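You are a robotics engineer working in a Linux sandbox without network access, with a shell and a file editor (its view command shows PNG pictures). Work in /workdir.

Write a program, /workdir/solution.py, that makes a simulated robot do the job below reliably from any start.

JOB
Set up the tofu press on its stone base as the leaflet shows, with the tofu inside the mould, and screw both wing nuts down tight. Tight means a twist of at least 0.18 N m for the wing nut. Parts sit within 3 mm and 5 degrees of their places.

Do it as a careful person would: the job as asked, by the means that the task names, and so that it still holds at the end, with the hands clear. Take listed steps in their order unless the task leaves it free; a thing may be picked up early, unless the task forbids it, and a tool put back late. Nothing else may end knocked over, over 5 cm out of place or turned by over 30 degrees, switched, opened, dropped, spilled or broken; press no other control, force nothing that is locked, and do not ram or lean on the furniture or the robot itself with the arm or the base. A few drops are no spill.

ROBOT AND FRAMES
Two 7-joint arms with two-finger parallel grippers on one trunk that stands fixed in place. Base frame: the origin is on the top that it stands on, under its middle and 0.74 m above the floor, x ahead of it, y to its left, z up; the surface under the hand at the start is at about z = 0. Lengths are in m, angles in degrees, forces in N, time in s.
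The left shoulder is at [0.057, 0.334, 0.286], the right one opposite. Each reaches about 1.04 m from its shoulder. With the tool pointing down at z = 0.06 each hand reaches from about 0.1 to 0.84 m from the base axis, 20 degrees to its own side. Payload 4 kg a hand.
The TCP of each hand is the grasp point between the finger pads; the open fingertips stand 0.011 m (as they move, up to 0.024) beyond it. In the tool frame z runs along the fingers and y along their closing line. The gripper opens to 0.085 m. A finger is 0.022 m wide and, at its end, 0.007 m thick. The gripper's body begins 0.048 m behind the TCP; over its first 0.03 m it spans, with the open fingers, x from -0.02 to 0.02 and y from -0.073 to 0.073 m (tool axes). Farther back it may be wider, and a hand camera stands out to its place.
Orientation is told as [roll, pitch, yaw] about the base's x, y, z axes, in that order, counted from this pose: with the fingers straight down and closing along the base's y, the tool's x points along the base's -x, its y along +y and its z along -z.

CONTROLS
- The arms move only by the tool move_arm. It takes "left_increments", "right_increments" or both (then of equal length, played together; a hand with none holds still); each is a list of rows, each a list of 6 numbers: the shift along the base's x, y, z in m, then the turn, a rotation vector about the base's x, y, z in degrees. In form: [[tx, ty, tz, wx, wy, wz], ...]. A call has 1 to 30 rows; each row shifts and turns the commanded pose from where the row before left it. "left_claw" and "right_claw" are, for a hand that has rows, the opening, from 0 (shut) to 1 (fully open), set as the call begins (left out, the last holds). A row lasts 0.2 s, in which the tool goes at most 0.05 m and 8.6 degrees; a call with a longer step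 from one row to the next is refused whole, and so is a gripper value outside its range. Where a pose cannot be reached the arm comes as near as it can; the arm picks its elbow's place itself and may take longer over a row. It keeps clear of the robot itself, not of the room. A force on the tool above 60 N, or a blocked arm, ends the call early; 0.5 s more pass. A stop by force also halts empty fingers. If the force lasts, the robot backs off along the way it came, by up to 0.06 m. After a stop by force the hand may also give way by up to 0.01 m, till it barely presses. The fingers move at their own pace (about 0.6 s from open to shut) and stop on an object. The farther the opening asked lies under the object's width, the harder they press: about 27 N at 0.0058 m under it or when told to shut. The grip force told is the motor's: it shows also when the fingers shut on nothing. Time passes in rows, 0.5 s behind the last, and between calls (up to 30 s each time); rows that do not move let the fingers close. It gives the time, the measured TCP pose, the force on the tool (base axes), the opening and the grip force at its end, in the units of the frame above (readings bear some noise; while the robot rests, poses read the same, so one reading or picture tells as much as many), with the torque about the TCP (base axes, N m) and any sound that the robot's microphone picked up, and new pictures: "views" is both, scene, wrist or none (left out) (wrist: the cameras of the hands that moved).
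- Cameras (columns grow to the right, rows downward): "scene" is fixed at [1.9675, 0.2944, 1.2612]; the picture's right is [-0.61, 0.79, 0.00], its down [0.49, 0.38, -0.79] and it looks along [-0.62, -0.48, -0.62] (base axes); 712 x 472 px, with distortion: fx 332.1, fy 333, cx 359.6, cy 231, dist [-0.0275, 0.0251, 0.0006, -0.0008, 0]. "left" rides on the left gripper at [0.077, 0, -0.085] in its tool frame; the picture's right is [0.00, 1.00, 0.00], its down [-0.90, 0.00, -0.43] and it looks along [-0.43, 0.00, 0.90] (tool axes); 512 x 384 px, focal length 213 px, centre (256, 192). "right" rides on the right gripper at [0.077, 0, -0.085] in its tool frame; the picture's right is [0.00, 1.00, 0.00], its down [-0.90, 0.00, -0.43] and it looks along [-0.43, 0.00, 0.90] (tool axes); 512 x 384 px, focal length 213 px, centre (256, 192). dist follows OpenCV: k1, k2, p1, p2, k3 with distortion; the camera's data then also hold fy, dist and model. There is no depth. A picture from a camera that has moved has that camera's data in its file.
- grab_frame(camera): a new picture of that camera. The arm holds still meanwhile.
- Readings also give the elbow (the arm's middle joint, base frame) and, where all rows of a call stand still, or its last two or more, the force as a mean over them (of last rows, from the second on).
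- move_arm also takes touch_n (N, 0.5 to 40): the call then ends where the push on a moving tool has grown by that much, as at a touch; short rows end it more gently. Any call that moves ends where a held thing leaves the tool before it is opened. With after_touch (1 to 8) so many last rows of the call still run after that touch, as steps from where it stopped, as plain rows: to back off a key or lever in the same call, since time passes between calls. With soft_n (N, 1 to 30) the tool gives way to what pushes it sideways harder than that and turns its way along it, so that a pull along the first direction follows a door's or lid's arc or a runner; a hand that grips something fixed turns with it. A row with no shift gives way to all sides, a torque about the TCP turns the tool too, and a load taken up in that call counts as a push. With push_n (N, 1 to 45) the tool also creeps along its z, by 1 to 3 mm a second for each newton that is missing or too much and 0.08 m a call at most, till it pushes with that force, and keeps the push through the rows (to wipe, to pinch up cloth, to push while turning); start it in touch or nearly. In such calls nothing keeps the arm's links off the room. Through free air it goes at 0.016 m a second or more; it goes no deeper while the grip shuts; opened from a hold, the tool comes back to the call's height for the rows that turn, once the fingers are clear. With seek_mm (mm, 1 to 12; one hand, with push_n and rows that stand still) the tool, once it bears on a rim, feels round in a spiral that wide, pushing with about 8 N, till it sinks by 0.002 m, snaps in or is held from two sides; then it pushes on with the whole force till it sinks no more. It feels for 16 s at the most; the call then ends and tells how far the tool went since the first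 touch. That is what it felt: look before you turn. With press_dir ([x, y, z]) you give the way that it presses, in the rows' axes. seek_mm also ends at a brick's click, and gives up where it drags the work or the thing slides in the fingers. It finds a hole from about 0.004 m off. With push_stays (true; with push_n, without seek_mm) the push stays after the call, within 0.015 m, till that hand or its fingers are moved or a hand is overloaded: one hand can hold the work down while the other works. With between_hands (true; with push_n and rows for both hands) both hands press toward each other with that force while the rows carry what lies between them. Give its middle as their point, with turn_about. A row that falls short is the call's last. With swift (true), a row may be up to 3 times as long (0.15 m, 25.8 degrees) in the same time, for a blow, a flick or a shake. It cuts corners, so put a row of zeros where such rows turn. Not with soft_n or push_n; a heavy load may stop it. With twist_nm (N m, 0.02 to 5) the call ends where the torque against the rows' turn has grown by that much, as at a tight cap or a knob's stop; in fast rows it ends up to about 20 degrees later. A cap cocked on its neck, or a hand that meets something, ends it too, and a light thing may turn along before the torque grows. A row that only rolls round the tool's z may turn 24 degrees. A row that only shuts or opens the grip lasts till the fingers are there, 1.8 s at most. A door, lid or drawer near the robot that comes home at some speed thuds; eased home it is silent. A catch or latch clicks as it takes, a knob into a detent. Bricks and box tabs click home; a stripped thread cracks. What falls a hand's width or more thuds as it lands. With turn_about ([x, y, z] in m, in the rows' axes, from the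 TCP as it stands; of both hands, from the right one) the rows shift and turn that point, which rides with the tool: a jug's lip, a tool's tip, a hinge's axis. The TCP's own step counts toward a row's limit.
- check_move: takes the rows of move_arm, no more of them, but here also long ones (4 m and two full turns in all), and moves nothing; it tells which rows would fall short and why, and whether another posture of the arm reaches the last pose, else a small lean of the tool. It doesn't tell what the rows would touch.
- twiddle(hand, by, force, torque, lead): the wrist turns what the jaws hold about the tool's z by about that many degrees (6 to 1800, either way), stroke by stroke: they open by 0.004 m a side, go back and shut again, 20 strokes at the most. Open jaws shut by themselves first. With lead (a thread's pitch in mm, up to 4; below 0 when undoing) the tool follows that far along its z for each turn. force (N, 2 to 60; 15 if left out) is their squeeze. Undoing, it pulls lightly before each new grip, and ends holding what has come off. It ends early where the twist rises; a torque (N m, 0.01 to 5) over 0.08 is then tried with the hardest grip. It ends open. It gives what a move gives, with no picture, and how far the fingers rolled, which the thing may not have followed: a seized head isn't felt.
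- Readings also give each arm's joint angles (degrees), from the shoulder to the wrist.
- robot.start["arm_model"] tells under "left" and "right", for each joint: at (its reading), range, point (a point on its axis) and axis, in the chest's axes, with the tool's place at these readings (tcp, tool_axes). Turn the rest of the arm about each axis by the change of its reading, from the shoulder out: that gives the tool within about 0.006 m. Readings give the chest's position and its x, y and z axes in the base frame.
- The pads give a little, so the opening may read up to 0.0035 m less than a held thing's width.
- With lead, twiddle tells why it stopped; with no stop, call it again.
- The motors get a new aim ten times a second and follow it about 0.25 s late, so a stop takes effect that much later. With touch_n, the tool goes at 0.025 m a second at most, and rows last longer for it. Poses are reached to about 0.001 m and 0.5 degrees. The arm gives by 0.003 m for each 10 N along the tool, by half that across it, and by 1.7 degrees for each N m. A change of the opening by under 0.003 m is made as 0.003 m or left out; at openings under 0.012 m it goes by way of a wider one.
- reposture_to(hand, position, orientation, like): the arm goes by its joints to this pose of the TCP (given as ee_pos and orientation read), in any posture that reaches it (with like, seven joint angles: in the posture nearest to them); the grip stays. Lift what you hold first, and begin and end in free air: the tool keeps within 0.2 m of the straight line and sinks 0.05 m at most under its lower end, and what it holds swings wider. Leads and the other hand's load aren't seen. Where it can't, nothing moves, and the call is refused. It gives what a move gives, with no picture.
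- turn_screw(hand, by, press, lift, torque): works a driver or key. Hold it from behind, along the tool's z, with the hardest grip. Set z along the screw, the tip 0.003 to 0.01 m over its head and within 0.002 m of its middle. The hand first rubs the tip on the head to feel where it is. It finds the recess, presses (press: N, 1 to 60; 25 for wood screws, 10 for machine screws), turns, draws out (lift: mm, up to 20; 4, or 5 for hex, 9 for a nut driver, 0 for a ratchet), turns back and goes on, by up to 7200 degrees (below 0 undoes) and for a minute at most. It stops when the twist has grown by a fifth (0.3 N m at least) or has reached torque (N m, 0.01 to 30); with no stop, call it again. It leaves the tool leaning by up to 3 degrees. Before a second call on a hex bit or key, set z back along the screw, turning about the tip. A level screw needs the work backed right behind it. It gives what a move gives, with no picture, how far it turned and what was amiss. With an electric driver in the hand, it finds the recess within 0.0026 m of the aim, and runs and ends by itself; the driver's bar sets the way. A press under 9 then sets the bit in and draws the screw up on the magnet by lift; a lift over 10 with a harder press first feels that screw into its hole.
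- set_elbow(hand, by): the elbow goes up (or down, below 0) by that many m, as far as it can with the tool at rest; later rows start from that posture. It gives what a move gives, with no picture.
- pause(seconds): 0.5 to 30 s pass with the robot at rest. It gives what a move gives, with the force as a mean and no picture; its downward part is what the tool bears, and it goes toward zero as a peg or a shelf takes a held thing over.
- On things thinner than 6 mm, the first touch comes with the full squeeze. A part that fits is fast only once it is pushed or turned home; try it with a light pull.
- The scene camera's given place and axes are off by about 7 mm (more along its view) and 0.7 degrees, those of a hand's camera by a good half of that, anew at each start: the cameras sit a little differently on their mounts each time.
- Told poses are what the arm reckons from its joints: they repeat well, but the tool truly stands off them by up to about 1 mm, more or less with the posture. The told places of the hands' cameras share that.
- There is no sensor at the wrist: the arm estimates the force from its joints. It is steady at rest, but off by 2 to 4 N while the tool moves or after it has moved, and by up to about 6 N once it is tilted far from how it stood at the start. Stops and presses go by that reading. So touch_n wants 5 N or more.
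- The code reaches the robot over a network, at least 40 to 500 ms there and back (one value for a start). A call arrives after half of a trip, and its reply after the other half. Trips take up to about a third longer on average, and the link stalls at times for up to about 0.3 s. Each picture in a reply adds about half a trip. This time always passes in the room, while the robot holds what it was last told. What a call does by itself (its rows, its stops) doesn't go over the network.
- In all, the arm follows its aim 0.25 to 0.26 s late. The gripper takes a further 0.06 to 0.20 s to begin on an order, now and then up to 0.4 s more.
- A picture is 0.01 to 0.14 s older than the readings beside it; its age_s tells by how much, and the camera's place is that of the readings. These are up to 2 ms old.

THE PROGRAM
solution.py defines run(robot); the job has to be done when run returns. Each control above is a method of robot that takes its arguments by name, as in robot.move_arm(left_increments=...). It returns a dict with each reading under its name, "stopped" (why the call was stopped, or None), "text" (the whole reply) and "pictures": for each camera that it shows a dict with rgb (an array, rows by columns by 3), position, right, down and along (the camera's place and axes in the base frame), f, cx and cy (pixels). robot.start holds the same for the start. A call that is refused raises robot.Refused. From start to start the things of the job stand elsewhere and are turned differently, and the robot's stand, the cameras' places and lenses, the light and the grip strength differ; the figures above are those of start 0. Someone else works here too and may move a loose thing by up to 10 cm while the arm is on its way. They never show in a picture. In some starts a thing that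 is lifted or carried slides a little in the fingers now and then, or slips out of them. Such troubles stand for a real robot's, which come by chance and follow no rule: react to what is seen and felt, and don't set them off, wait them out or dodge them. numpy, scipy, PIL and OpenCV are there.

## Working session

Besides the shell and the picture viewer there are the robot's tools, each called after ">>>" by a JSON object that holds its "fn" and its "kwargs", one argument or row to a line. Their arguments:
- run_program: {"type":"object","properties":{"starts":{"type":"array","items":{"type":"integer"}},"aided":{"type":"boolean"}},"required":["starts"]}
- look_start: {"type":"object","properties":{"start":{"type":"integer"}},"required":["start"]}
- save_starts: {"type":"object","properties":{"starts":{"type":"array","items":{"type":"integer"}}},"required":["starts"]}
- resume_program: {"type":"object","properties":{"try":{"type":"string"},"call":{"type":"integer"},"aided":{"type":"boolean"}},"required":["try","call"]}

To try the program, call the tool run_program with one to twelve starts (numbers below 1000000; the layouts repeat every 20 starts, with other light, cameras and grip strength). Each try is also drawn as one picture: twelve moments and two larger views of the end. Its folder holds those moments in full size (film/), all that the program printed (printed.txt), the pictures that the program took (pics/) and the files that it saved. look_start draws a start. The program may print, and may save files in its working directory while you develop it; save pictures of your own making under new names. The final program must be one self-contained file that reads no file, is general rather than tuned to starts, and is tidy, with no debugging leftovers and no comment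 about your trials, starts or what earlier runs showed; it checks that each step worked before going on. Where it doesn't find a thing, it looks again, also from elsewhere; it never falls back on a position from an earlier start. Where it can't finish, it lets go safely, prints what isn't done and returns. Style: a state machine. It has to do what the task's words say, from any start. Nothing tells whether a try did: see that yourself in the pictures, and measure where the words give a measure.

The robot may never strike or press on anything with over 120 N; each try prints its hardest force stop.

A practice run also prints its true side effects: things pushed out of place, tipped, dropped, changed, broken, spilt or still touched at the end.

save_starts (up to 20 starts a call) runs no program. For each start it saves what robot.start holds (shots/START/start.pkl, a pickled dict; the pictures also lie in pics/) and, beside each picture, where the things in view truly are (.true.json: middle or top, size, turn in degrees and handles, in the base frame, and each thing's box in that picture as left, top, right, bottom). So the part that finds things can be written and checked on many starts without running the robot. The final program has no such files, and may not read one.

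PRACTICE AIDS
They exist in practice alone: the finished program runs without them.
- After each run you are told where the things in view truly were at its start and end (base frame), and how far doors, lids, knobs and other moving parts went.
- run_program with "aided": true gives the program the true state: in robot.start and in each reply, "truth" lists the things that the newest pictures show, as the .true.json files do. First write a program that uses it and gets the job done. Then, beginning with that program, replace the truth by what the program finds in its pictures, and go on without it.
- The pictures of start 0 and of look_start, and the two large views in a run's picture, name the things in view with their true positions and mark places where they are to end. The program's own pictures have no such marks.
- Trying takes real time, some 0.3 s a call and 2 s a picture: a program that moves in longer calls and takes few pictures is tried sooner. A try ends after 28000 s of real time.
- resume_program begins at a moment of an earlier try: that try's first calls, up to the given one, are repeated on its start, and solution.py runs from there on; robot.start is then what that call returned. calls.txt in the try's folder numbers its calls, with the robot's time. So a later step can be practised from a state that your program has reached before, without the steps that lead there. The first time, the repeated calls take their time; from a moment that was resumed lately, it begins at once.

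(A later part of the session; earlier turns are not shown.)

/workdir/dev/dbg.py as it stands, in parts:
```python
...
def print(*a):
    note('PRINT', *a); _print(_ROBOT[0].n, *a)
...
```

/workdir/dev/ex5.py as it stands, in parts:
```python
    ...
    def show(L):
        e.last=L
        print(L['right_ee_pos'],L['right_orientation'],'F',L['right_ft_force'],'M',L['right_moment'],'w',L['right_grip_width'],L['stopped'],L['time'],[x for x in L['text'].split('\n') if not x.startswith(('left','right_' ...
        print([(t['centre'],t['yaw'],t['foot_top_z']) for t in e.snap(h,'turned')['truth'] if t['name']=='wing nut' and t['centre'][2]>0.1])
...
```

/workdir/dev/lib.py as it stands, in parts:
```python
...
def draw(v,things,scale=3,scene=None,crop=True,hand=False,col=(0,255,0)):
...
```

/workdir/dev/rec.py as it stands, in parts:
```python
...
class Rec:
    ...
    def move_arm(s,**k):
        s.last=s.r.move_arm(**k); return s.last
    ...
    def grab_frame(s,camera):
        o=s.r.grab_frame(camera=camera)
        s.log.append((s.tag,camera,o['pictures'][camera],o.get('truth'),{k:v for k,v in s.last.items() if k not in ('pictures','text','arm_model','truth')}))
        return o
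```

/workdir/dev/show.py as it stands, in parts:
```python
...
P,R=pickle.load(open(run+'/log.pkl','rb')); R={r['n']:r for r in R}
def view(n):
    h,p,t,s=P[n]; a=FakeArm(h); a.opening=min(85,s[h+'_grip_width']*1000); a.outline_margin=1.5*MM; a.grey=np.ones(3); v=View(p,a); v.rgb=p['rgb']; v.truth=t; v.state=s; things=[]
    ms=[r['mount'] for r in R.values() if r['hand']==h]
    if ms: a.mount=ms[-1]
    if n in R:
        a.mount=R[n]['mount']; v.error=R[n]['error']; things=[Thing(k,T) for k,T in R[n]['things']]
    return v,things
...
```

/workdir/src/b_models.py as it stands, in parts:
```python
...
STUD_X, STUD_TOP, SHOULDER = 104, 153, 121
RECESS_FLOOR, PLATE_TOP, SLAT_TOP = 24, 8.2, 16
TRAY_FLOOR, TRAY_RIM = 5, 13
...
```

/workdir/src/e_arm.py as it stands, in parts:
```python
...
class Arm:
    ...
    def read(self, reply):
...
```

```bash
cd /workdir && cat > dev/q.py <<'EOF'
exec(open('/workdir/dev/show.py').read().split("if __name__")[0])
for n in (104,193):
    for t in P[n][2]: print(n,t)
EOF
python dev/q.py 012; python dev/show.py 012 104 115 156 193
```

```text
104 {'name': 'stone press base', 'centre': [0.471, 0.059, 0.076], 'size': [0.25, 0.15, 0.153], 'yaw': -20.0, 'tilt': 0, 'foot_top_z': [0.0, 0.153]}
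104 {'name': 'drain board', 'centre': [0.471, 0.059, 0.036], 'size': [0.168, 0.112, 0.028], 'yaw': -20.0, 'tilt': 0, 'foot_top_z': [0.022, 0.05]}
104 {'name': 'block of tofu', 'centre': [0.443, -0.263, 0.026], 'size': [0.094, 0.052, 0.036], 'yaw': 88.0, 'tilt': 3, 'foot_top_z': [0.005, 0.047]}
104 {'name': 'pressing board', 'centre': [0.363, -0.261, 0.024], 'size': [0.097, 0.055, 0.037], 'yaw': 88.0, 'tilt': 0, 'foot_top_z': [0.005, 0.042]}
104 {'name': 'round pressure block', 'centre': [0.446, -0.144, 0.023], 'size': [0.042, 0.042, 0.036], 'yaw': 88.0, 'tilt': 0, 'foot_top_z': [0.005, 0.041]}
104 {'name': 'press crossbar', 'centre': [0.474, 0.45, 0.02], 'size': [0.236, 0.028, 0.014], 'yaw': -180.0, 'tilt': 0, 'foot_top_z': [0.013, 0.027]}
104 {'name': 'long mould board', 'centre': [0.489, 0.33, 0.035], 'size': [0.148, 0.01, 0.06], 'yaw': 90.0, 'tilt': 0, 'foot_top_z': [0.005, 0.065]}
104 {'name': 'short mould board', 'centre': [0.589, 0.33, 0.035], 'size': [0.106, 0.01, 0.06], 'yaw': 90.0, 'tilt': 0, 'foot_top_z': [0.005, 0.065]}
104 {'name': 'long mould board', 'centre': [0.439, 0.33, 0.035], 'size': [0.148, 0.01, 0.06], 'yaw': 90.0, 'tilt': 0, 'foot_top_z': [0.005, 0.065]}
104 {'name': 'short mould board', 'centre': [0.539, 0.33, 0.035], 'size': [0.106, 0.01, 0.06], 'yaw': 90.0, 'tilt': 0, 'foot_top_z': [0.005, 0.065]}
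104 {'name': 'wing nut', 'centre': [0.375, -0.117, 0.014], 'size': [0.044, 0.018, 0.023], 'yaw': 25.0, 'tilt': 90, 'foot_top_z': [-0.002, 0.029]}
104 {'name': 'wing nut', 'centre': [0.342, 0.364, 0.014], 'size': [0.044, 0.018, 0.023], 'yaw': -170.0, 'tilt': 90, 'foot_top_z': [-0.002, 0.029]}
104 {'name': 'tofu tray', 'centre': [0.478, -0.216, 0.007], 'size': [0.26, 0.32, 0.013], 'yaw': 88.0, 'tilt': 0, 'foot_top_z': [0.0, 0.013]}
104 {'name': 'mould board tray', 'centre': [0.474, 0.365, 0.009], 'size': [0.26, 0.32, 0.017], 'yaw': 90.0, 'tilt': 0, 'foot_top_z': [0.0, 0.017]}
104 {'name': 'patchwork cloth', 'centre': [0.27, 0.633, 0.024], 'corners': [[0.253, 0.743, 0.02], [0.232, 0.558, 0.026], [0.298, 0.564, 0.034], [0.3, 0.749, 0.006]], 'top_z': 0.07, 'own_corners': [[0.267, 0.645, 0.006], [0.3, 0.749, 0.006], [0.241, 0.596, 0.031], [0.301, 0.58, 0.014]], 'lies_open': 0.15}
104 {'name': 'tofu press leaflet', 'centre': [0.184, -0.015, 0.133], 'size': [0.42, 0.193, 0.265], 'yaw': 93.0, 'tilt': 0, 'foot_top_z': [0.0, 0.265]}
193 {'name': 'stone press base', 'centre': [0.471, 0.059, 0.076], 'size': [0.25, 0.15, 0.153], 'yaw': -20.0, 'tilt': 0, 'foot_top_z': [0.0, 0.153]}
193 {'name': 'drain board', 'centre': [0.472, 0.059, 0.036], 'size': [0.168, 0.112, 0.028], 'yaw': -20.0, 'tilt': 0, 'foot_top_z': [0.022, 0.05]}
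193 {'name': 'block of tofu', 'centre': [0.443, -0.268, 0.023], 'size': [0.094, 0.052, 0.036], 'yaw': 87.0, 'tilt': 0, 'foot_top_z': [0.005, 0.041]}
193 {'name': 'pressing board', 'centre': [0.363, -0.261, 0.024], 'size': [0.097, 0.055, 0.037], 'yaw': 88.0, 'tilt': 0, 'foot_top_z': [0.005, 0.042]}
193 {'name': 'round pressure block', 'centre': [0.446, -0.144, 0.023], 'size': [0.042, 0.042, 0.036], 'yaw': 88.0, 'tilt': 0, 'foot_top_z': [0.005, 0.041]}
193 {'name': 'press crossbar', 'centre': [0.474, 0.45, 0.02], 'size': [0.236, 0.028, 0.014], 'yaw': -180.0, 'tilt': 0, 'foot_top_z': [0.013, 0.027]}
193 {'name': 'long mould board', 'centre': [0.483, 0.091, 0.068], 'size': [0.148, 0.01, 0.06], 'yaw': 160.0, 'tilt': 3, 'foot_top_z': [0.035, 0.102]}
193 {'name': 'short mould board', 'centre': [0.589, 0.33, 0.035], 'size': [0.106, 0.01, 0.06], 'yaw': 90.0, 'tilt': 0, 'foot_top_z': [0.005, 0.065]}
193 {'name': 'long mould board', 'centre': [0.46, 0.028, 0.06], 'size': [0.148, 0.01, 0.06], 'yaw': 160.0, 'tilt': 0, 'foot_top_z': [0.03, 0.09]}
193 {'name': 'short mould board', 'centre': [0.539, 0.33, 0.035], 'size': [0.106, 0.01, 0.06], 'yaw': 90.0, 'tilt': 0, 'foot_top_z': [0.005, 0.065]}
193 {'name': 'wing nut', 'centre': [0.375, -0.117, 0.014], 'size': [0.044, 0.018, 0.023], 'yaw': 25.0, 'tilt': 90, 'foot_top_z': [-0.002, 0.029]}
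193 {'name': 'wing nut', 'centre': [0.342, 0.364, 0.014], 'size': [0.044, 0.018, 0.023], 'yaw': -170.0, 'tilt': 90, 'foot_top_z': [-0.002, 0.029]}
193 {'name': 'mould board tray', 'centre': [0.474, 0.365, 0.009], 'size': [0.26, 0.32, 0.017], 'yaw': 90.0, 'tilt': 0, 'foot_top_z': [0.0, 0.017]}
193 {'name': 'tofu press leaflet', 'centre': [0.184, -0.015, 0.133], 'size': [0.42, 0.193, 0.265], 'yaw': 93.0, 'tilt': 0, 'foot_top_z': [0.0, 0.265]}
193 {'name': 'tofu tray', 'centre': [0.478, -0.216, 0.007], 'size': [0.26, 0.32, 0.013], 'yaw': 88.0, 'tilt': 0, 'foot_top_z': [0.0, 0.013]}
```

View /workdir/v/s.png

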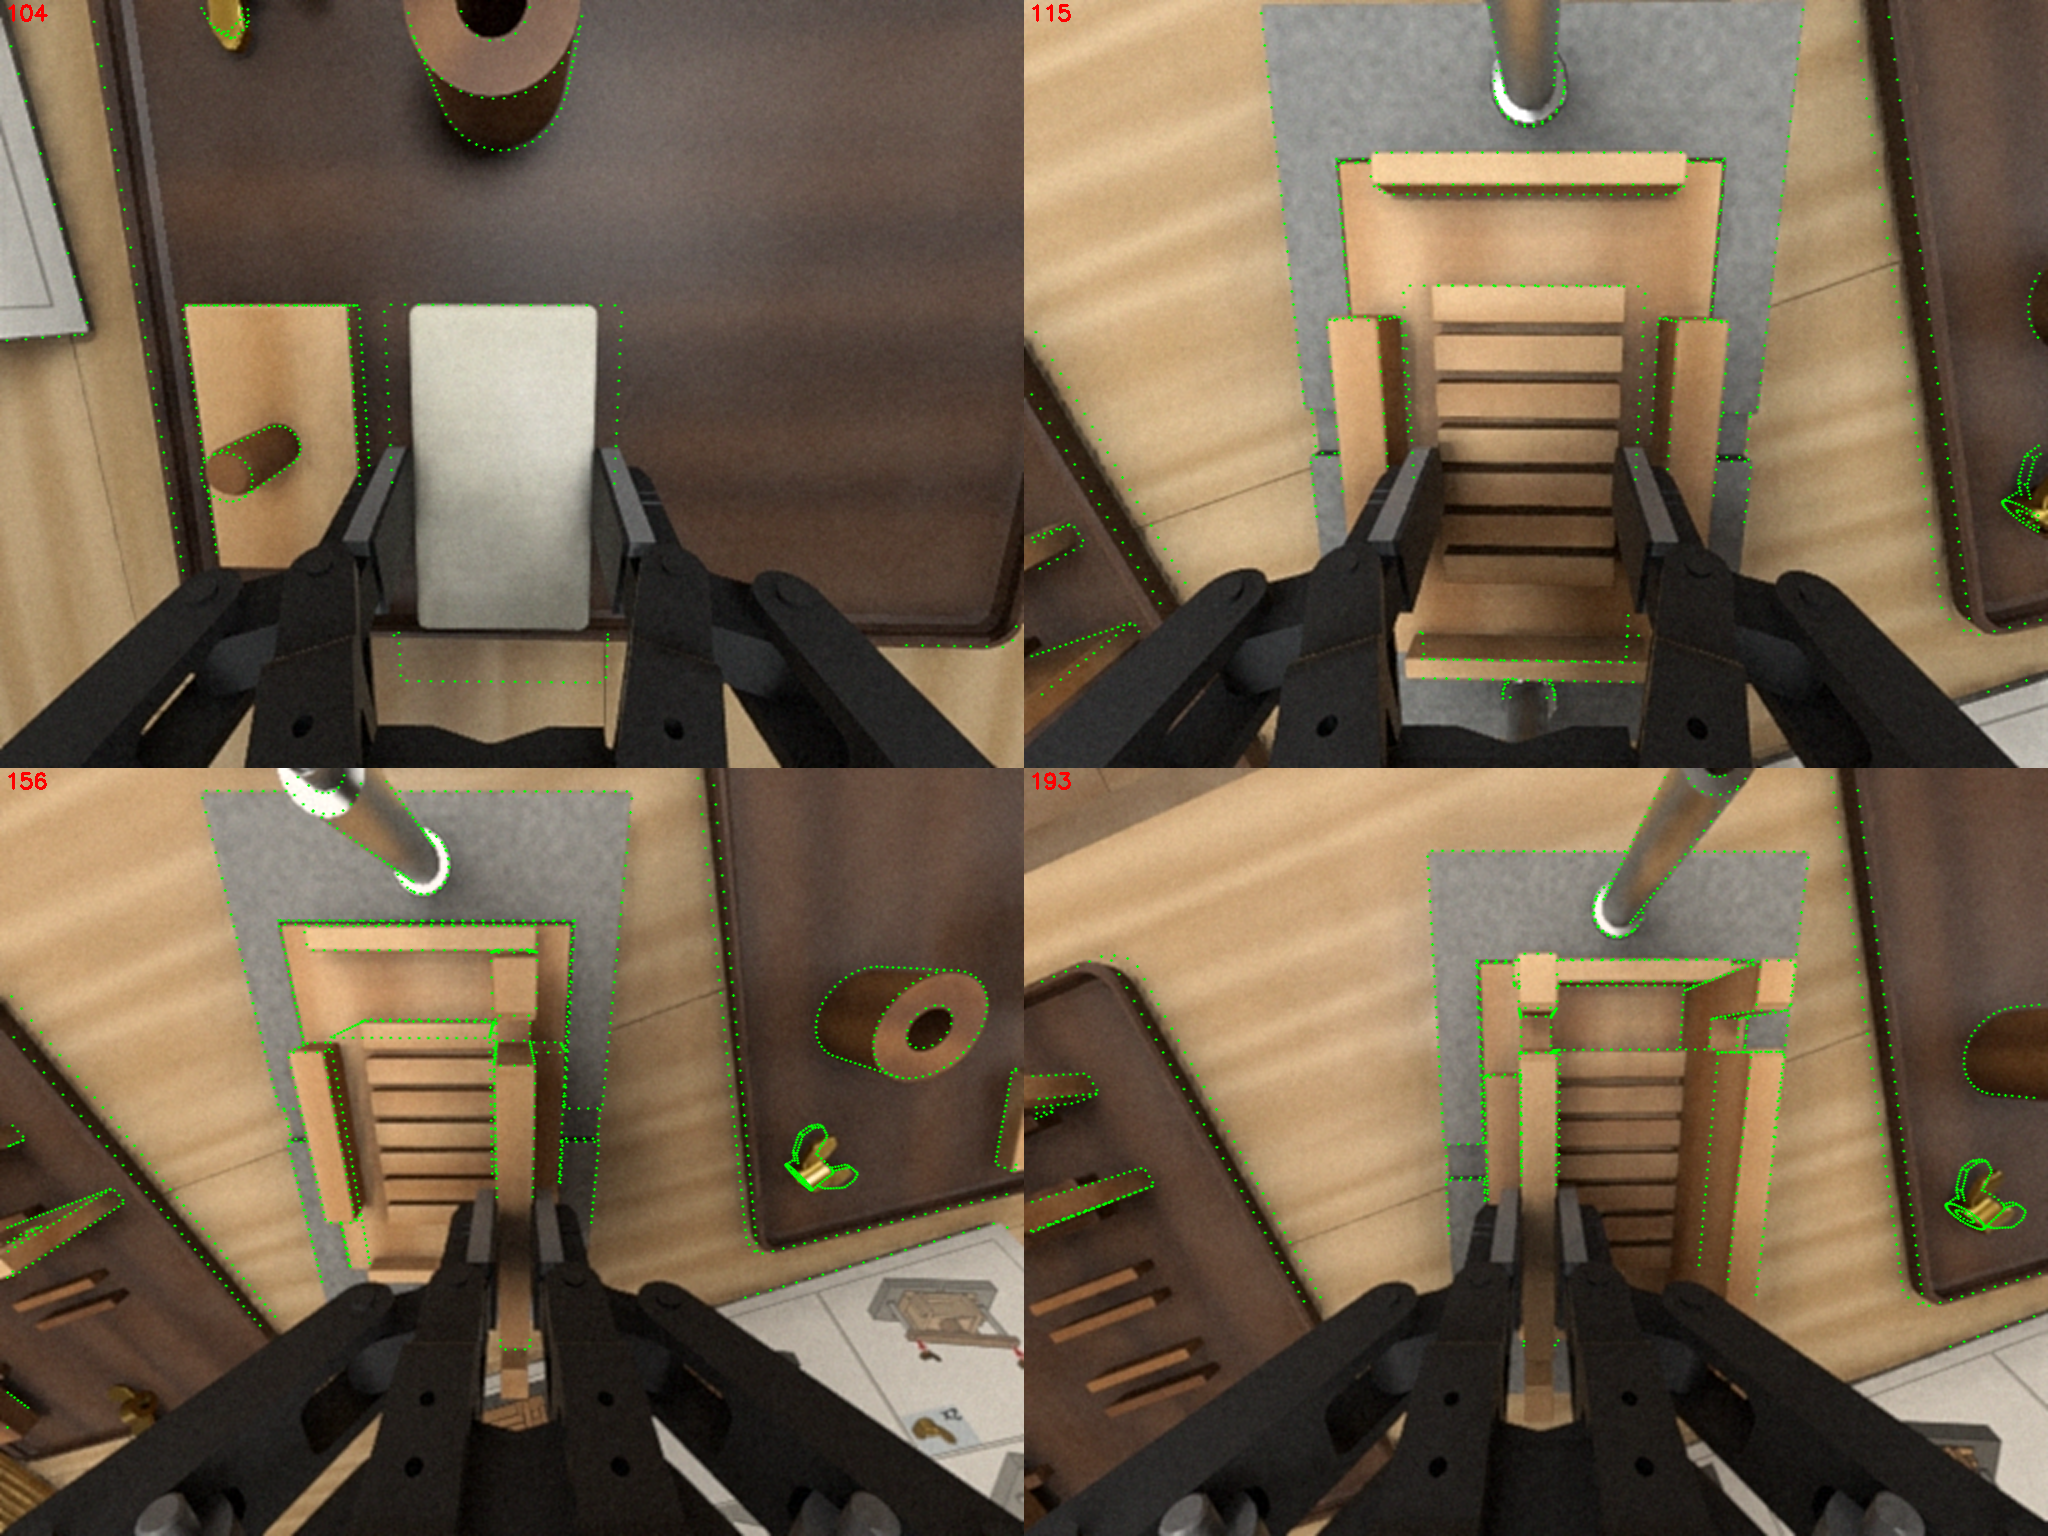

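```bash
cd /workdir && sed -i 's/RECESS_FLOOR, PLATE_TOP, SLAT_TOP = 24, 8.2, 16/RECESS_FLOOR, PLATE_TOP, SLAT_TOP = 22, 8, 16/' src/b_models.py && sed -n 99,104p runs/012_start0/calls.txt && cat > solution.py <<'EOF'
def run(robot):
    Z=[[0]*6]
    def show(t,r): print(t, r['right_grip_width'], r['right_grasp_force'], r['right_ft_force'], r['stopped'])
    for w in (51,50,49,48,47,46):
        robot.move_arm(right_increments=Z*2,right_claw=58/85)
        show(w,robot.move_arm(right_increments=Z*3,right_claw=w/85))
        show(' p',robot.pause(seconds=1))
        r=robot.move_arm(right_increments=[[0,0,.003,0,0,0]]*4,views='wrist'); show(' up',r)
        print([ (t['centre'],t['tilt'],t['size']) for t in r['truth'] if 'block of' in t['name']])
        robot.move_arm(right_increments=[[0,0,-.003,0,0,0]]*4)
        if r['right_grasp_force']>6: break
    robot.move_arm(right_increments=Z*2,right_claw=58/85)
    robot.move_arm(right_increments=[[0,0,.01,0,0,0]]*5,views='wrist')
EOF
```

```text
99 145.9 s grab_frame
100 147.1 s move_arm
101 148.9 s move_arm
102 150.7 s move_arm
103 152.2 s move_arm
104 152.3 s grab_frame
```

>>> {"fn": "resume_program", "kwargs": {
  "try": "012_start0",
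  "call": 101,
  "aided": true
}}

```text
start 0: the program ran to its end; ended at 198 s after 32 calls; force stops 0; side effects: none; picture: runs/013_start0/film.png
truly, at the start (base frame, m): stone press base middle [0.471, 0.059, 0.076], turned -20.0 degrees; drain board middle [0.558, -0.219, 0.019], turned 88.0 degrees; block of tofu middle [0.444, -0.264, 0.023], turned 88.0 degrees; pressing board middle [0.363, -0.261, 0.024], turned 88.0 degrees; round pressure block middle [0.446, -0.144, 0.023], turned 88.0 degrees; press crossbar middle [0.474, 0.45, 0.02], turned -180.0 degrees; long mould board middle [0.489, 0.33, 0.035], turned 90.0 degrees; short mould board middle [0.589, 0.33, 0.035], turned 90.0 degrees; long mould board middle [0.439, 0.33, 0.035], turned 90.0 degrees; short mould board middle [0.539, 0.33, 0.035], turned 90.0 degrees; wing nut middle [0.378, -0.115, 0.014], turned 25.0 degrees; wing nut middle [0.342, 0.364, 0.014], turned -170.0 degrees; tofu press leaflet middle [0.184, -0.015, 0.133], turned 93.0 degrees; mould board tray middle [0.474, 0.365, 0.009], turned 90.0 degrees; tofu tray middle [0.478, -0.216, 0.007], turned 88.0 degrees
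truly, at the end (base frame, m): stone press base middle [0.471, 0.059, 0.076], turned -20.0 degrees; drain board middle [0.471, 0.059, 0.036], turned -20.0 degrees; block of tofu middle [0.444, -0.261, 0.023], turned 87.0 degrees; pressing board middle [0.363, -0.261, 0.024], turned 88.0 degrees; round pressure block middle [0.446, -0.144, 0.023], turned 88.0 degrees; press crossbar middle [0.474, 0.45, 0.02], turned -180.0 degrees; long mould board middle [0.489, 0.33, 0.035], turned 90.0 degrees; short mould board middle [0.589, 0.33, 0.035], turned 90.0 degrees; long mould board middle [0.439, 0.33, 0.035], turned 90.0 degrees; short mould board middle [0.539, 0.33, 0.035], turned 90.0 degrees; wing nut middle [0.375, -0.117, 0.014], turned 25.0 degrees; wing nut middle [0.342, 0.364, 0.014], turned -170.0 degrees; tofu tray middle [0.478, -0.216, 0.007], turned 88.0 degrees; mould board tray middle [0.474, 0.365, 0.009], turned 90.0 degrees; patchwork cloth middle [0.27, 0.633, 0.024], its own corners [[0.267, 0.645, 0.006], [0.3, 0.749, 0.006], [0.241, 0.596, 0.031], [0.301, 0.58, 0.014]], 15% lying open; tofu press leaflet middle [0.184, -0.015, 0.133], turned 93.0 degrees
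51 0.0495 0.8 [0.0, 1.3, 0.2] None
 p 0.0495 1.0 [-0.1, 1.4, 0.3] None
 up 0.0495 0.0 [0.3, 1.7, -2.3] stopped in row 3 (right hand): the held thing left the tool; the commanded pose is now the measured one
[([0.443, -0.264, 0.027], 1, [0.094, 0.052, 0.036])]
50 0.0513 0.0 [0.8, 0.4, 0.6] stopped in row 3 (right hand): the held thing left the tool; the commanded pose is now the measured one
 p 0.0504 0.6 [1.3, -0.1, 0.1] None
 up 0.0504 0.6 [1.1, 0.4, -2.4] None
[([0.443, -0.263, 0.025], 2, [0.094, 0.052, 0.036])]
49 0.0484 1.4 [1.1, 0.3, 1.7] None
 p 0.0484 2.2 [1.2, 0.2, 1.7] None
 up 0.0484 1.4 [-1.0, 0.8, -3.2] None
[([0.444, -0.263, 0.033], 1, [0.094, 0.052, 0.036])]
48 0.0495 0.2 [-0.3, -0.1, -0.3] stopped in row 3 (right hand): the held thing left the tool; the commanded pose is now the measured one
 p 0.0488 0.9 [-0.2, 0.3, -0.4] None
 up 0.0488 0.6 [-0.3, 0.9, -2.4] None
[([0.443, -0.262, 0.029], 2, [0.094, 0.052, 0.036])]
47 0.0455 2.7 [-0.4, 0.6, 1.1] None
 p 0.0455 3.2 [-0.3, 0.8, 1.2] None
 up 0.0455 2.6 [1.4, 1.7, -2.8] None
[([0.443, -0.262, 0.032], 0, [0.094, 0.052, 0.036])]
46 0.0455 3.2 [0.4, 1.7, 2.8] None
 p 0.0455 3.0 [0.4, 1.8, 2.8] None
 up 0.0455 2.7 [0.4, 1.0, -2.5] None
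[([0.444, -0.262, 0.032], 0, [0.094, 0.052, 0.036])]
```

```bash
cd /workdir && sed -i 's/for w in (51,50,49,48,47,46)/for w in (45,44,43,42,41,40,39,38,36)/; s/>6: break/>7.5: break/' solution.py
```

```text
(no output)
```

>>> {"fn": "resume_program", "kwargs": {
  "try": "012_start0",
  "call": 101,
  "aided": true
}}

```text
start 0: the program ran to its end; ended at 223 s after 47 calls; force stops 0; side effects: tofu curd broken; picture: runs/014_start0/film.png
truly, at the start (base frame, m): stone press base middle [0.471, 0.059, 0.076], turned -20.0 degrees; drain board middle [0.558, -0.219, 0.019], turned 88.0 degrees; block of tofu middle [0.444, -0.264, 0.023], turned 88.0 degrees; pressing board middle [0.363, -0.261, 0.024], turned 88.0 degrees; round pressure block middle [0.446, -0.144, 0.023], turned 88.0 degrees; press crossbar middle [0.474, 0.45, 0.02], turned -180.0 degrees; long mould board middle [0.489, 0.33, 0.035], turned 90.0 degrees; short mould board middle [0.589, 0.33, 0.035], turned 90.0 degrees; long mould board middle [0.439, 0.33, 0.035], turned 90.0 degrees; short mould board middle [0.539, 0.33, 0.035], turned 90.0 degrees; wing nut middle [0.378, -0.115, 0.014], turned 25.0 degrees; wing nut middle [0.342, 0.364, 0.014], turned -170.0 degrees; tofu press leaflet middle [0.184, -0.015, 0.133], turned 93.0 degrees; mould board tray middle [0.474, 0.365, 0.009], turned 90.0 degrees; tofu tray middle [0.478, -0.216, 0.007], turned 88.0 degrees
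truly, at the end (base frame, m): stone press base middle [0.471, 0.059, 0.076], turned -20.0 degrees; drain board middle [0.471, 0.059, 0.036], turned -20.0 degrees; block of tofu middle [0.444, -0.261, 0.023], turned 87.0 degrees; pressing board middle [0.363, -0.261, 0.024], turned 88.0 degrees; round pressure block middle [0.446, -0.144, 0.023], turned 88.0 degrees; press crossbar middle [0.474, 0.45, 0.02], turned -180.0 degrees; long mould board middle [0.489, 0.33, 0.035], turned 90.0 degrees; short mould board middle [0.589, 0.33, 0.035], turned 90.0 degrees; long mould board middle [0.439, 0.33, 0.035], turned 90.0 degrees; short mould board middle [0.539, 0.33, 0.035], turned 90.0 degrees; wing nut middle [0.375, -0.117, 0.014], turned 25.0 degrees; wing nut middle [0.342, 0.364, 0.014], turned -170.0 degrees; tofu tray middle [0.478, -0.216, 0.007], turned 88.0 degrees; mould board tray middle [0.474, 0.365, 0.009], turned 90.0 degrees; patchwork cloth middle [0.27, 0.633, 0.024], its own corners [[0.267, 0.645, 0.006], [0.3, 0.749, 0.006], [0.241, 0.596, 0.031], [0.301, 0.58, 0.014]], 15% lying open; tofu press leaflet middle [0.184, -0.015, 0.133], turned 93.0 degrees
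45 0.0464 1.0 [-1.0, 2.4, -0.4] stopped in row 3 (right hand): the held thing left the tool; the commanded pose is now the measured one
 p 0.0455 2.2 [-1.0, 2.1, 0.3] None
 up 0.0455 1.5 [1.2, 1.4, -1.9] None
[([0.444, -0.263, 0.034], 0, [0.094, 0.052, 0.036])]
44 0.0449 2.4 [1.5, 0.3, 1.7] None
 p 0.0449 2.1 [1.6, 0.4, 1.8] None
 up 0.0449 1.8 [0.8, 1.0, -2.9] None
[([0.444, -0.263, 0.034], 0, [0.094, 0.052, 0.036])]
43 0.044 2.7 [0.4, 0.2, 1.2] None
 p 0.044 2.7 [0.6, 0.2, 1.1] None
 up 0.044 1.8 [-0.4, 0.0, -2.6] None
[([0.444, -0.263, 0.035], 0, [0.094, 0.052, 0.036])]
42 0.0431 1.5 [0.1, 0.8, -0.3] stopped in row 3 (right hand): the held thing left the tool; the commanded pose is now the measured one
 p 0.0431 1.7 [0.0, 0.6, 0.3] None
 up 0.0429 1.2 [-1.0, 1.1, -3.1] None
[([0.444, -0.263, 0.034], 1, [0.094, 0.052, 0.036])]
41 0.0411 4.1 [-1.2, 0.7, 1.6] None
 p 0.0411 3.7 [-1.2, 0.8, 1.6] None
 up 0.0407 3.1 [0.7, 0.3, -3.3] None
[([0.444, -0.262, 0.034], 0, [0.094, 0.052, 0.036])]
40 0.0411 3.5 [0.9, 1.3, -1.2] None
 p 0.0411 3.1 [1.0, 1.4, -1.1] None
 up 0.0411 2.6 [0.4, 0.9, -2.4] None
[([0.444, -0.262, 0.035], 0, [0.094, 0.052, 0.036])]
39 0.0387 5.7 [0.5, 1.6, 2.6] None
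 p 0.0387 6.4 [0.8, 1.8, 2.7] None
 up 0.0385 5.9 [0.2, 0.7, -1.7] None
[([0.444, -0.261, 0.034], 0, [0.094, 0.052, 0.036])]
38 0.0396 7.7 [-0.1, 2.3, 1.3] stopped in row 3 (right hand): the held thing left the tool; the commanded pose is now the measured one
 p 0.0387 2.3 [0.5, 1.4, 1.0] None
 up 0.0387 2.3 [-0.2, 0.5, -2.2] None
[([0.444, -0.262, 0.035], 0, [0.094, 0.052, 0.036])]
36 0.0376 4.4 [0.4, 0.6, 2.2] None
 p 0.0376 4.2 [0.6, 0.6, 2.3] None
 up 0.0376 4.4 [-0.2, 1.1, -1.7] None
[([0.444, -0.262, 0.034], 0, [0.094, 0.052, 0.036])]
```

```bash
cd /workdir && ls runs/014_start0/pics runs/013_start0/pics | head -60; python - <<'EOF'
import cv2,glob,numpy as np
f=sorted(glob.glob('runs/013_start0/pics/*right.png'))[-7:]+sorted(glob.glob('runs/014_start0/pics/*right.png'))[-10:]
ims=[]
for x in f:
    im=cv2.imread(x)[80:384,130:380].copy(); cv2.putText(im,x[5:8]+' '+x.split('/')[-1][:3],(5,15),0,.5,(0,0,255)); ims.append(im)
ims.append(ims[0]*0)
cv2.imwrite('v/s.png',cv2.resize(np.vstack([np.hstack(ims[i:i+6]) for i in (0,6,12)]),None,fx=1.3,fy=1.3))
EOF
grep -h "" runs/014_start0/calls.txt | tail -50 | tr '\n' ';'
```

```text
runs/013_start0/pics:
127_right.json
127_right.png
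132_right.json
132_right.png
138_right.json
138_right.png
144_right.json
144_right.png
150_right.json
150_right.png
156_right.json
156_right.png
159_right.json
159_right.png

runs/014_start0/pics:
127_right.json
127_right.png
133_right.json
133_right.png
139_right.json
139_right.png
145_right.json
145_right.png
151_right.json
151_right.png
156_right.json
156_right.png
162_right.json
162_right.png
168_right.json
168_right.png
174_right.json
174_right.png
177_right.json
177_right.png
99 145.9 s grab_frame;100 147.1 s move_arm;101 148.9 s move_arm;102 150.2 s move_arm;103 152.0 s move_arm;104 153.7 s pause;105 155.1 s move_arm;106 156.7 s move_arm;107 158.1 s move_arm;108 160.0 s move_arm;109 161.6 s pause;110 163.1 s move_arm;111 164.7 s move_arm;112 165.9 s move_arm;113 167.6 s move_arm;114 169.2 s pause;115 170.7 s move_arm;116 172.2 s move_arm;117 173.5 s move_arm;118 175.5 s move_arm;119 177.2 s pause;120 178.6 s move_arm;121 180.7 s move_arm;122 182.0 s move_arm;123 183.6 s move_arm;124 185.3 s pause;125 186.7 s move_arm;126 188.3 s move_arm;127 189.5 s move_arm;128 191.2 s move_arm;129 192.9 s pause;130 194.3 s move_arm;131 195.9 s move_arm;132 197.2 s move_arm;133 198.8 s move_arm;134 200.5 s pause;135 201.9 s move_arm;136 203.5 s move_arm;137 204.9 s move_arm;138 207.1 s move_arm;139 208.8 s pause;140 210.2 s move_arm;141 211.8 s move_arm;142 213.2 s move_arm;143 214.9 s move_arm;144 216.6 s pause;145 218.0 s move_arm;146 219.6 s move_arm;147 221.0 s move_arm;148 222.7 s move_arm;
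```

View /workdir/v/s.png

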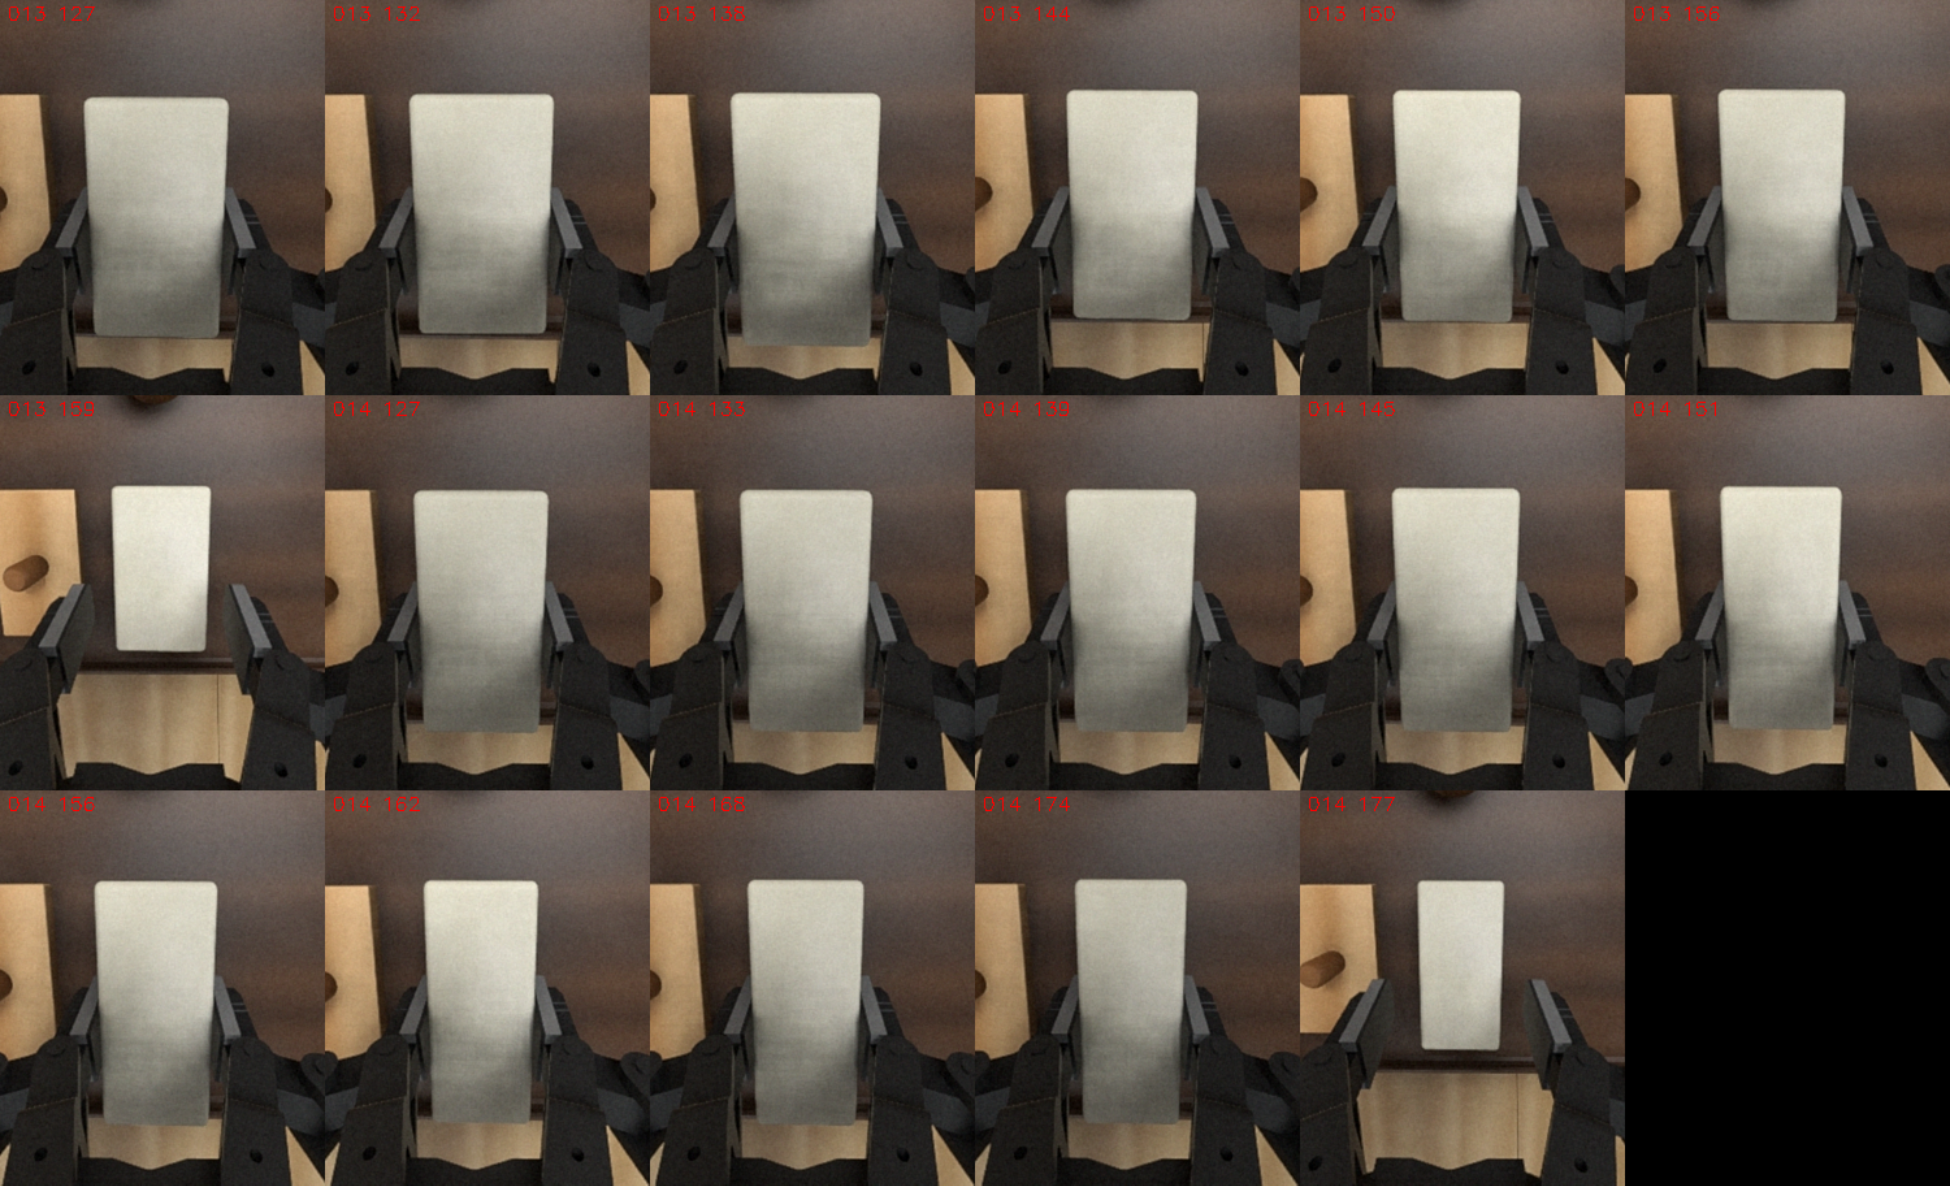

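```bash
cd /workdir && cat > solution.py <<'EOF'
import numpy as np
def run(robot):
    Z=[[0]*6]
    def show(t,r): print(t, r['right_grip_width'], r['right_grasp_force'], r['right_ft_force'], bool(r['stopped']))
    def width():
        im=robot.grab_frame(camera='right')['pictures']['right']['rgb'].astype(float)
        row=im[170:180,170:335,2].mean(0); col=im[100:372,245:255,2].mean(1)
        return round(np.clip((row-60)/80,0,1).sum(),1)
    robot.move_arm(right_increments=Z*2,right_claw=64/85); print('w',width())
    for w in (44,43,42,41,40):
        for k in (3,2,1,0):
            r=robot.move_arm(right_increments=Z,right_claw=(w+3.2*k)/85); show('  %d'%k,r)
        r=robot.move_arm(right_increments=[[0,0,.003,0,0,0]]*4,views='wrist'); show(' up',r)
        r=robot.pause(seconds=25); show(w,r); r=robot.grab_frame(camera='right')
        print([ (t['centre'],t['tilt'],t['size']) for t in r['truth'] if 'block of' in t['name']])
        robot.move_arm(right_increments=[[0,0,-.003,0,0,0]]*4)
        robot.move_arm(right_increments=Z*2,right_claw=64/85); a=width(); robot.pause(seconds=5); print('w',a,width())
    robot.move_arm(right_increments=[[0,0,.01,0,0,0]]*5,views='wrist')
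EOF
```

```text
(no output)
```

>>> {"fn": "resume_program", "kwargs": {
  "try": "012_start0",
  "call": 101,
  "aided": true
}}

```text
start 0: the program ran to its end; ended at 361 s after 63 calls; force stops 0; side effects: tofu curd broken; picture: runs/015_start0/film.png
truly, at the start (base frame, m): stone press base middle [0.471, 0.059, 0.076], turned -20.0 degrees; drain board middle [0.558, -0.219, 0.019], turned 88.0 degrees; block of tofu middle [0.444, -0.264, 0.023], turned 88.0 degrees; pressing board middle [0.363, -0.261, 0.024], turned 88.0 degrees; round pressure block middle [0.446, -0.144, 0.023], turned 88.0 degrees; press crossbar middle [0.474, 0.45, 0.02], turned -180.0 degrees; long mould board middle [0.489, 0.33, 0.035], turned 90.0 degrees; short mould board middle [0.589, 0.33, 0.035], turned 90.0 degrees; long mould board middle [0.439, 0.33, 0.035], turned 90.0 degrees; short mould board middle [0.539, 0.33, 0.035], turned 90.0 degrees; wing nut middle [0.378, -0.115, 0.014], turned 25.0 degrees; wing nut middle [0.342, 0.364, 0.014], turned -170.0 degrees; tofu press leaflet middle [0.184, -0.015, 0.133], turned 93.0 degrees; mould board tray middle [0.474, 0.365, 0.009], turned 90.0 degrees; tofu tray middle [0.478, -0.216, 0.007], turned 88.0 degrees
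truly, at the end (base frame, m): stone press base middle [0.471, 0.059, 0.076], turned -20.0 degrees; drain board middle [0.471, 0.059, 0.036], turned -20.0 degrees; block of tofu middle [0.444, -0.263, 0.023], turned 87.0 degrees; pressing board middle [0.363, -0.261, 0.024], turned 88.0 degrees; round pressure block middle [0.446, -0.144, 0.023], turned 88.0 degrees; press crossbar middle [0.474, 0.45, 0.02], turned -180.0 degrees; long mould board middle [0.489, 0.33, 0.035], turned 90.0 degrees; short mould board middle [0.589, 0.33, 0.035], turned 90.0 degrees; long mould board middle [0.439, 0.33, 0.035], turned 90.0 degrees; short mould board middle [0.539, 0.33, 0.035], turned 90.0 degrees; wing nut middle [0.375, -0.117, 0.014], turned 25.0 degrees; wing nut middle [0.342, 0.364, 0.014], turned -170.0 degrees; tofu tray middle [0.478, -0.216, 0.007], turned 88.0 degrees; mould board tray middle [0.474, 0.365, 0.009], turned 90.0 degrees; patchwork cloth middle [0.27, 0.633, 0.024], its own corners [[0.267, 0.645, 0.006], [0.3, 0.749, 0.006], [0.241, 0.596, 0.031], [0.301, 0.58, 0.014]], 15% lying open; tofu press leaflet middle [0.184, -0.015, 0.133], turned 93.0 degrees
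w 118.6
  3 0.0543 0.0 [0.2, 1.4, -0.1] False
  2 0.0508 1.0 [0.7, 1.2, 0.6] False
  1 0.0469 2.8 [0.0, 0.9, 1.4] False
  0 0.0449 1.7 [0.3, 1.1, -0.1] True
 up 0.0449 1.4 [1.1, 0.1, -1.1] False
44 0.0449 1.5 [1.2, 0.2, -1.2] False
[([0.444, -0.264, 0.034], 0, [0.094, 0.052, 0.036])]
w 115.4 114.7
  3 0.0528 0.1 [-0.4, 0.2, -0.5] False
  2 0.0499 0.1 [-0.5, 0.4, -0.4] False
  1 0.046 1.6 [-0.4, 0.2, -0.2] False
  0 0.0431 3.1 [-0.5, 0.5, -0.1] False
 up 0.0429 2.7 [-0.2, 1.4, -0.4] False
43 0.0429 2.8 [-0.1, 1.3, -0.4] False
[([0.444, -0.264, 0.034], 0, [0.094, 0.052, 0.036])]
w 116.2 115.3
  3 0.0519 0.1 [0.5, 1.5, 1.3] False
  2 0.0493 0.2 [0.5, 1.5, 1.3] False
  1 0.0464 0.6 [0.6, 0.6, 0.4] True
  0 0.0449 5.8 [0.2, 0.9, 1.1] True
 up 0.0416 3.2 [0.6, 2.0, -2.4] False
42 0.0416 4.1 [0.0, 2.0, -2.5] False
[([0.444, -0.263, 0.035], 0, [0.094, 0.052, 0.036])]
w 114.2 112.5
  3 0.0504 0.1 [-0.9, 2.1, 0.1] False
  2 0.048 0.9 [-1.0, 2.0, -0.1] False
  1 0.0429 3.0 [-1.2, 2.0, 0.8] False
  0 0.0431 0.1 [-0.5, 1.5, -0.1] False
 up 0.0431 1.6 [0.3, 1.8, -0.4] True
41 0.0416 1.9 [0.6, 1.5, 0.0] False
[([0.445, -0.263, 0.023], 0, [0.094, 0.052, 0.036])]
w 104.9 109.5
  3 0.0499 0.1 [0.6, 1.3, 0.5] False
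  2 0.0473 0.0 [0.6, 1.4, 0.5] False
  1 0.0436 0.8 [0.8, 1.0, 1.2] False
  0 0.0411 1.8 [1.6, 1.0, 0.0] True
 up 0.0407 1.5 [-0.2, 1.4, -1.7] False
40 0.0407 1.6 [-0.1, 1.3, -1.4] False
[([0.443, -0.263, 0.034], 0, [0.094, 0.052, 0.036])]
w 105.4 105.6
```

```bash
cd /workdir && cat > solution.py <<'EOF'
import numpy as np
def run(robot):
    Z=[[0]*6]
    def width():
        im=robot.grab_frame(camera='right')['pictures']['right']['rgb'].astype(float)
        row=im[150:165,180:325,2].mean(0)
        return round(np.clip((row-80)/60,0,1).sum(),1)
    robot.move_arm(right_increments=Z*2,right_claw=64/85); print('w',width())
    for seq in ([48],[46],[46],[45],[45],[51,48,45],[51,48,45],[44],[44],[45],[45]):
        o=[]
        for w in seq:
            r=robot.move_arm(right_increments=Z,right_claw=w/85); o.append((r['right_grip_width'], r['right_grasp_force'],bool(r['stopped'])))
        for k in range(2):
            r=robot.pause(seconds=2); o.append((r['right_grip_width'], r['right_grasp_force']))
        h=width()
        robot.move_arm(right_increments=Z*2,right_claw=64/85); robot.pause(seconds=2); print(seq,o,'held',h,'free',width())
    robot.move_arm(right_increments=[[0,0,.01,0,0,0]]*5,views='wrist')
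EOF
```

```text
(no output)
```

>>> {"fn": "resume_program", "kwargs": {
  "try": "012_start0",
  "call": 101,
  "aided": true
}}

```text
start 0: the program ran to its end; ended at 278 s after 84 calls; force stops 0; side effects: none; picture: runs/016_start0/film.png
truly, at the start (base frame, m): stone press base middle [0.471, 0.059, 0.076], turned -20.0 degrees; drain board middle [0.558, -0.219, 0.019], turned 88.0 degrees; block of tofu middle [0.444, -0.264, 0.023], turned 88.0 degrees; pressing board middle [0.363, -0.261, 0.024], turned 88.0 degrees; round pressure block middle [0.446, -0.144, 0.023], turned 88.0 degrees; press crossbar middle [0.474, 0.45, 0.02], turned -180.0 degrees; long mould board middle [0.489, 0.33, 0.035], turned 90.0 degrees; short mould board middle [0.589, 0.33, 0.035], turned 90.0 degrees; long mould board middle [0.439, 0.33, 0.035], turned 90.0 degrees; short mould board middle [0.539, 0.33, 0.035], turned 90.0 degrees; wing nut middle [0.378, -0.115, 0.014], turned 25.0 degrees; wing nut middle [0.342, 0.364, 0.014], turned -170.0 degrees; tofu press leaflet middle [0.184, -0.015, 0.133], turned 93.0 degrees; mould board tray middle [0.474, 0.365, 0.009], turned 90.0 degrees; tofu tray middle [0.478, -0.216, 0.007], turned 88.0 degrees
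truly, at the end (base frame, m): stone press base middle [0.471, 0.059, 0.076], turned -20.0 degrees; drain board middle [0.471, 0.059, 0.036], turned -20.0 degrees; block of tofu middle [0.444, -0.262, 0.023], turned 87.0 degrees; pressing board middle [0.363, -0.261, 0.024], turned 88.0 degrees; round pressure block middle [0.446, -0.144, 0.023], turned 88.0 degrees; press crossbar middle [0.474, 0.45, 0.02], turned -180.0 degrees; long mould board middle [0.489, 0.33, 0.035], turned 90.0 degrees; short mould board middle [0.589, 0.33, 0.035], turned 90.0 degrees; long mould board middle [0.439, 0.33, 0.035], turned 90.0 degrees; short mould board middle [0.539, 0.33, 0.035], turned 90.0 degrees; wing nut middle [0.375, -0.116, 0.014], turned 25.0 degrees; wing nut middle [0.342, 0.364, 0.014], turned -170.0 degrees; tofu tray middle [0.478, -0.215, 0.007], turned 88.0 degrees; mould board tray middle [0.474, 0.365, 0.009], turned 90.0 degrees; patchwork cloth middle [0.27, 0.633, 0.024], its own corners [[0.267, 0.645, 0.006], [0.3, 0.749, 0.006], [0.241, 0.596, 0.031], [0.301, 0.58, 0.014]], 15% lying open; tofu press leaflet middle [0.184, -0.015, 0.133], turned 93.0 degrees
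w 101.0
[48] [(0.0469, 2.3, False), (0.0473, 2.0), (0.0473, 2.5)] held 102.5 free 115.2
[46] [(0.0469, 2.9, False), (0.0469, 2.0), (0.0469, 2.2)] held 104.9 free 116.4
[46] [(0.0469, 2.3, False), (0.0469, 2.2), (0.0469, 1.7)] held 105.5 free 117.8
[45] [(0.046, 2.9, False), (0.046, 3.0), (0.046, 2.5)] held 102.5 free 118.2
[45] [(0.046, 3.4, False), (0.046, 3.1), (0.046, 3.0)] held 105.1 free 118.1
[51, 48, 45] [(0.0513, 0.1, False), (0.0473, 2.5, False), (0.0451, 3.2, False), (0.0451, 3.9), (0.0451, 2.8)] held 104.2 free 117.6
[51, 48, 45] [(0.0517, 0.1, False), (0.0473, 2.2, False), (0.0455, 2.9, False), (0.0455, 3.3), (0.0455, 3.0)] held 102.4 free 118.1
[44] [(0.0451, 2.9, True), (0.0449, 2.4), (0.0449, 2.0)] held 103.2 free 112.6
[44] [(0.0429, 4.2, False), (0.0429, 3.7), (0.0429, 4.2)] held 96.5 free 113.1
[45] [(0.0455, 2.1, False), (0.0455, 2.0), (0.0455, 1.6)] held 103.5 free 114.2
[45] [(0.0449, 2.5, False), (0.0449, 1.8), (0.0449, 2.2)] held 101.1 free 112.4
```

```bash
cd /workdir && cat > dev/q.py <<'EOF'
exec(open('/workdir/dev/show.py').read().split("if __name__")[0])
ims=[]
for n in (156,193,82):
    v,th=view(n); v.rgb=np.uint8(255*(v.rgb/255.)**0.6)
    im=draw(v,[],scale=5,crop=False,hand=True)
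    ims.append(im[5*200:,5*190:5*322])
cv2.imwrite('v/s.png',np.hstack(ims))
EOF
python dev/q.py 012
```

```text
(no output)
```

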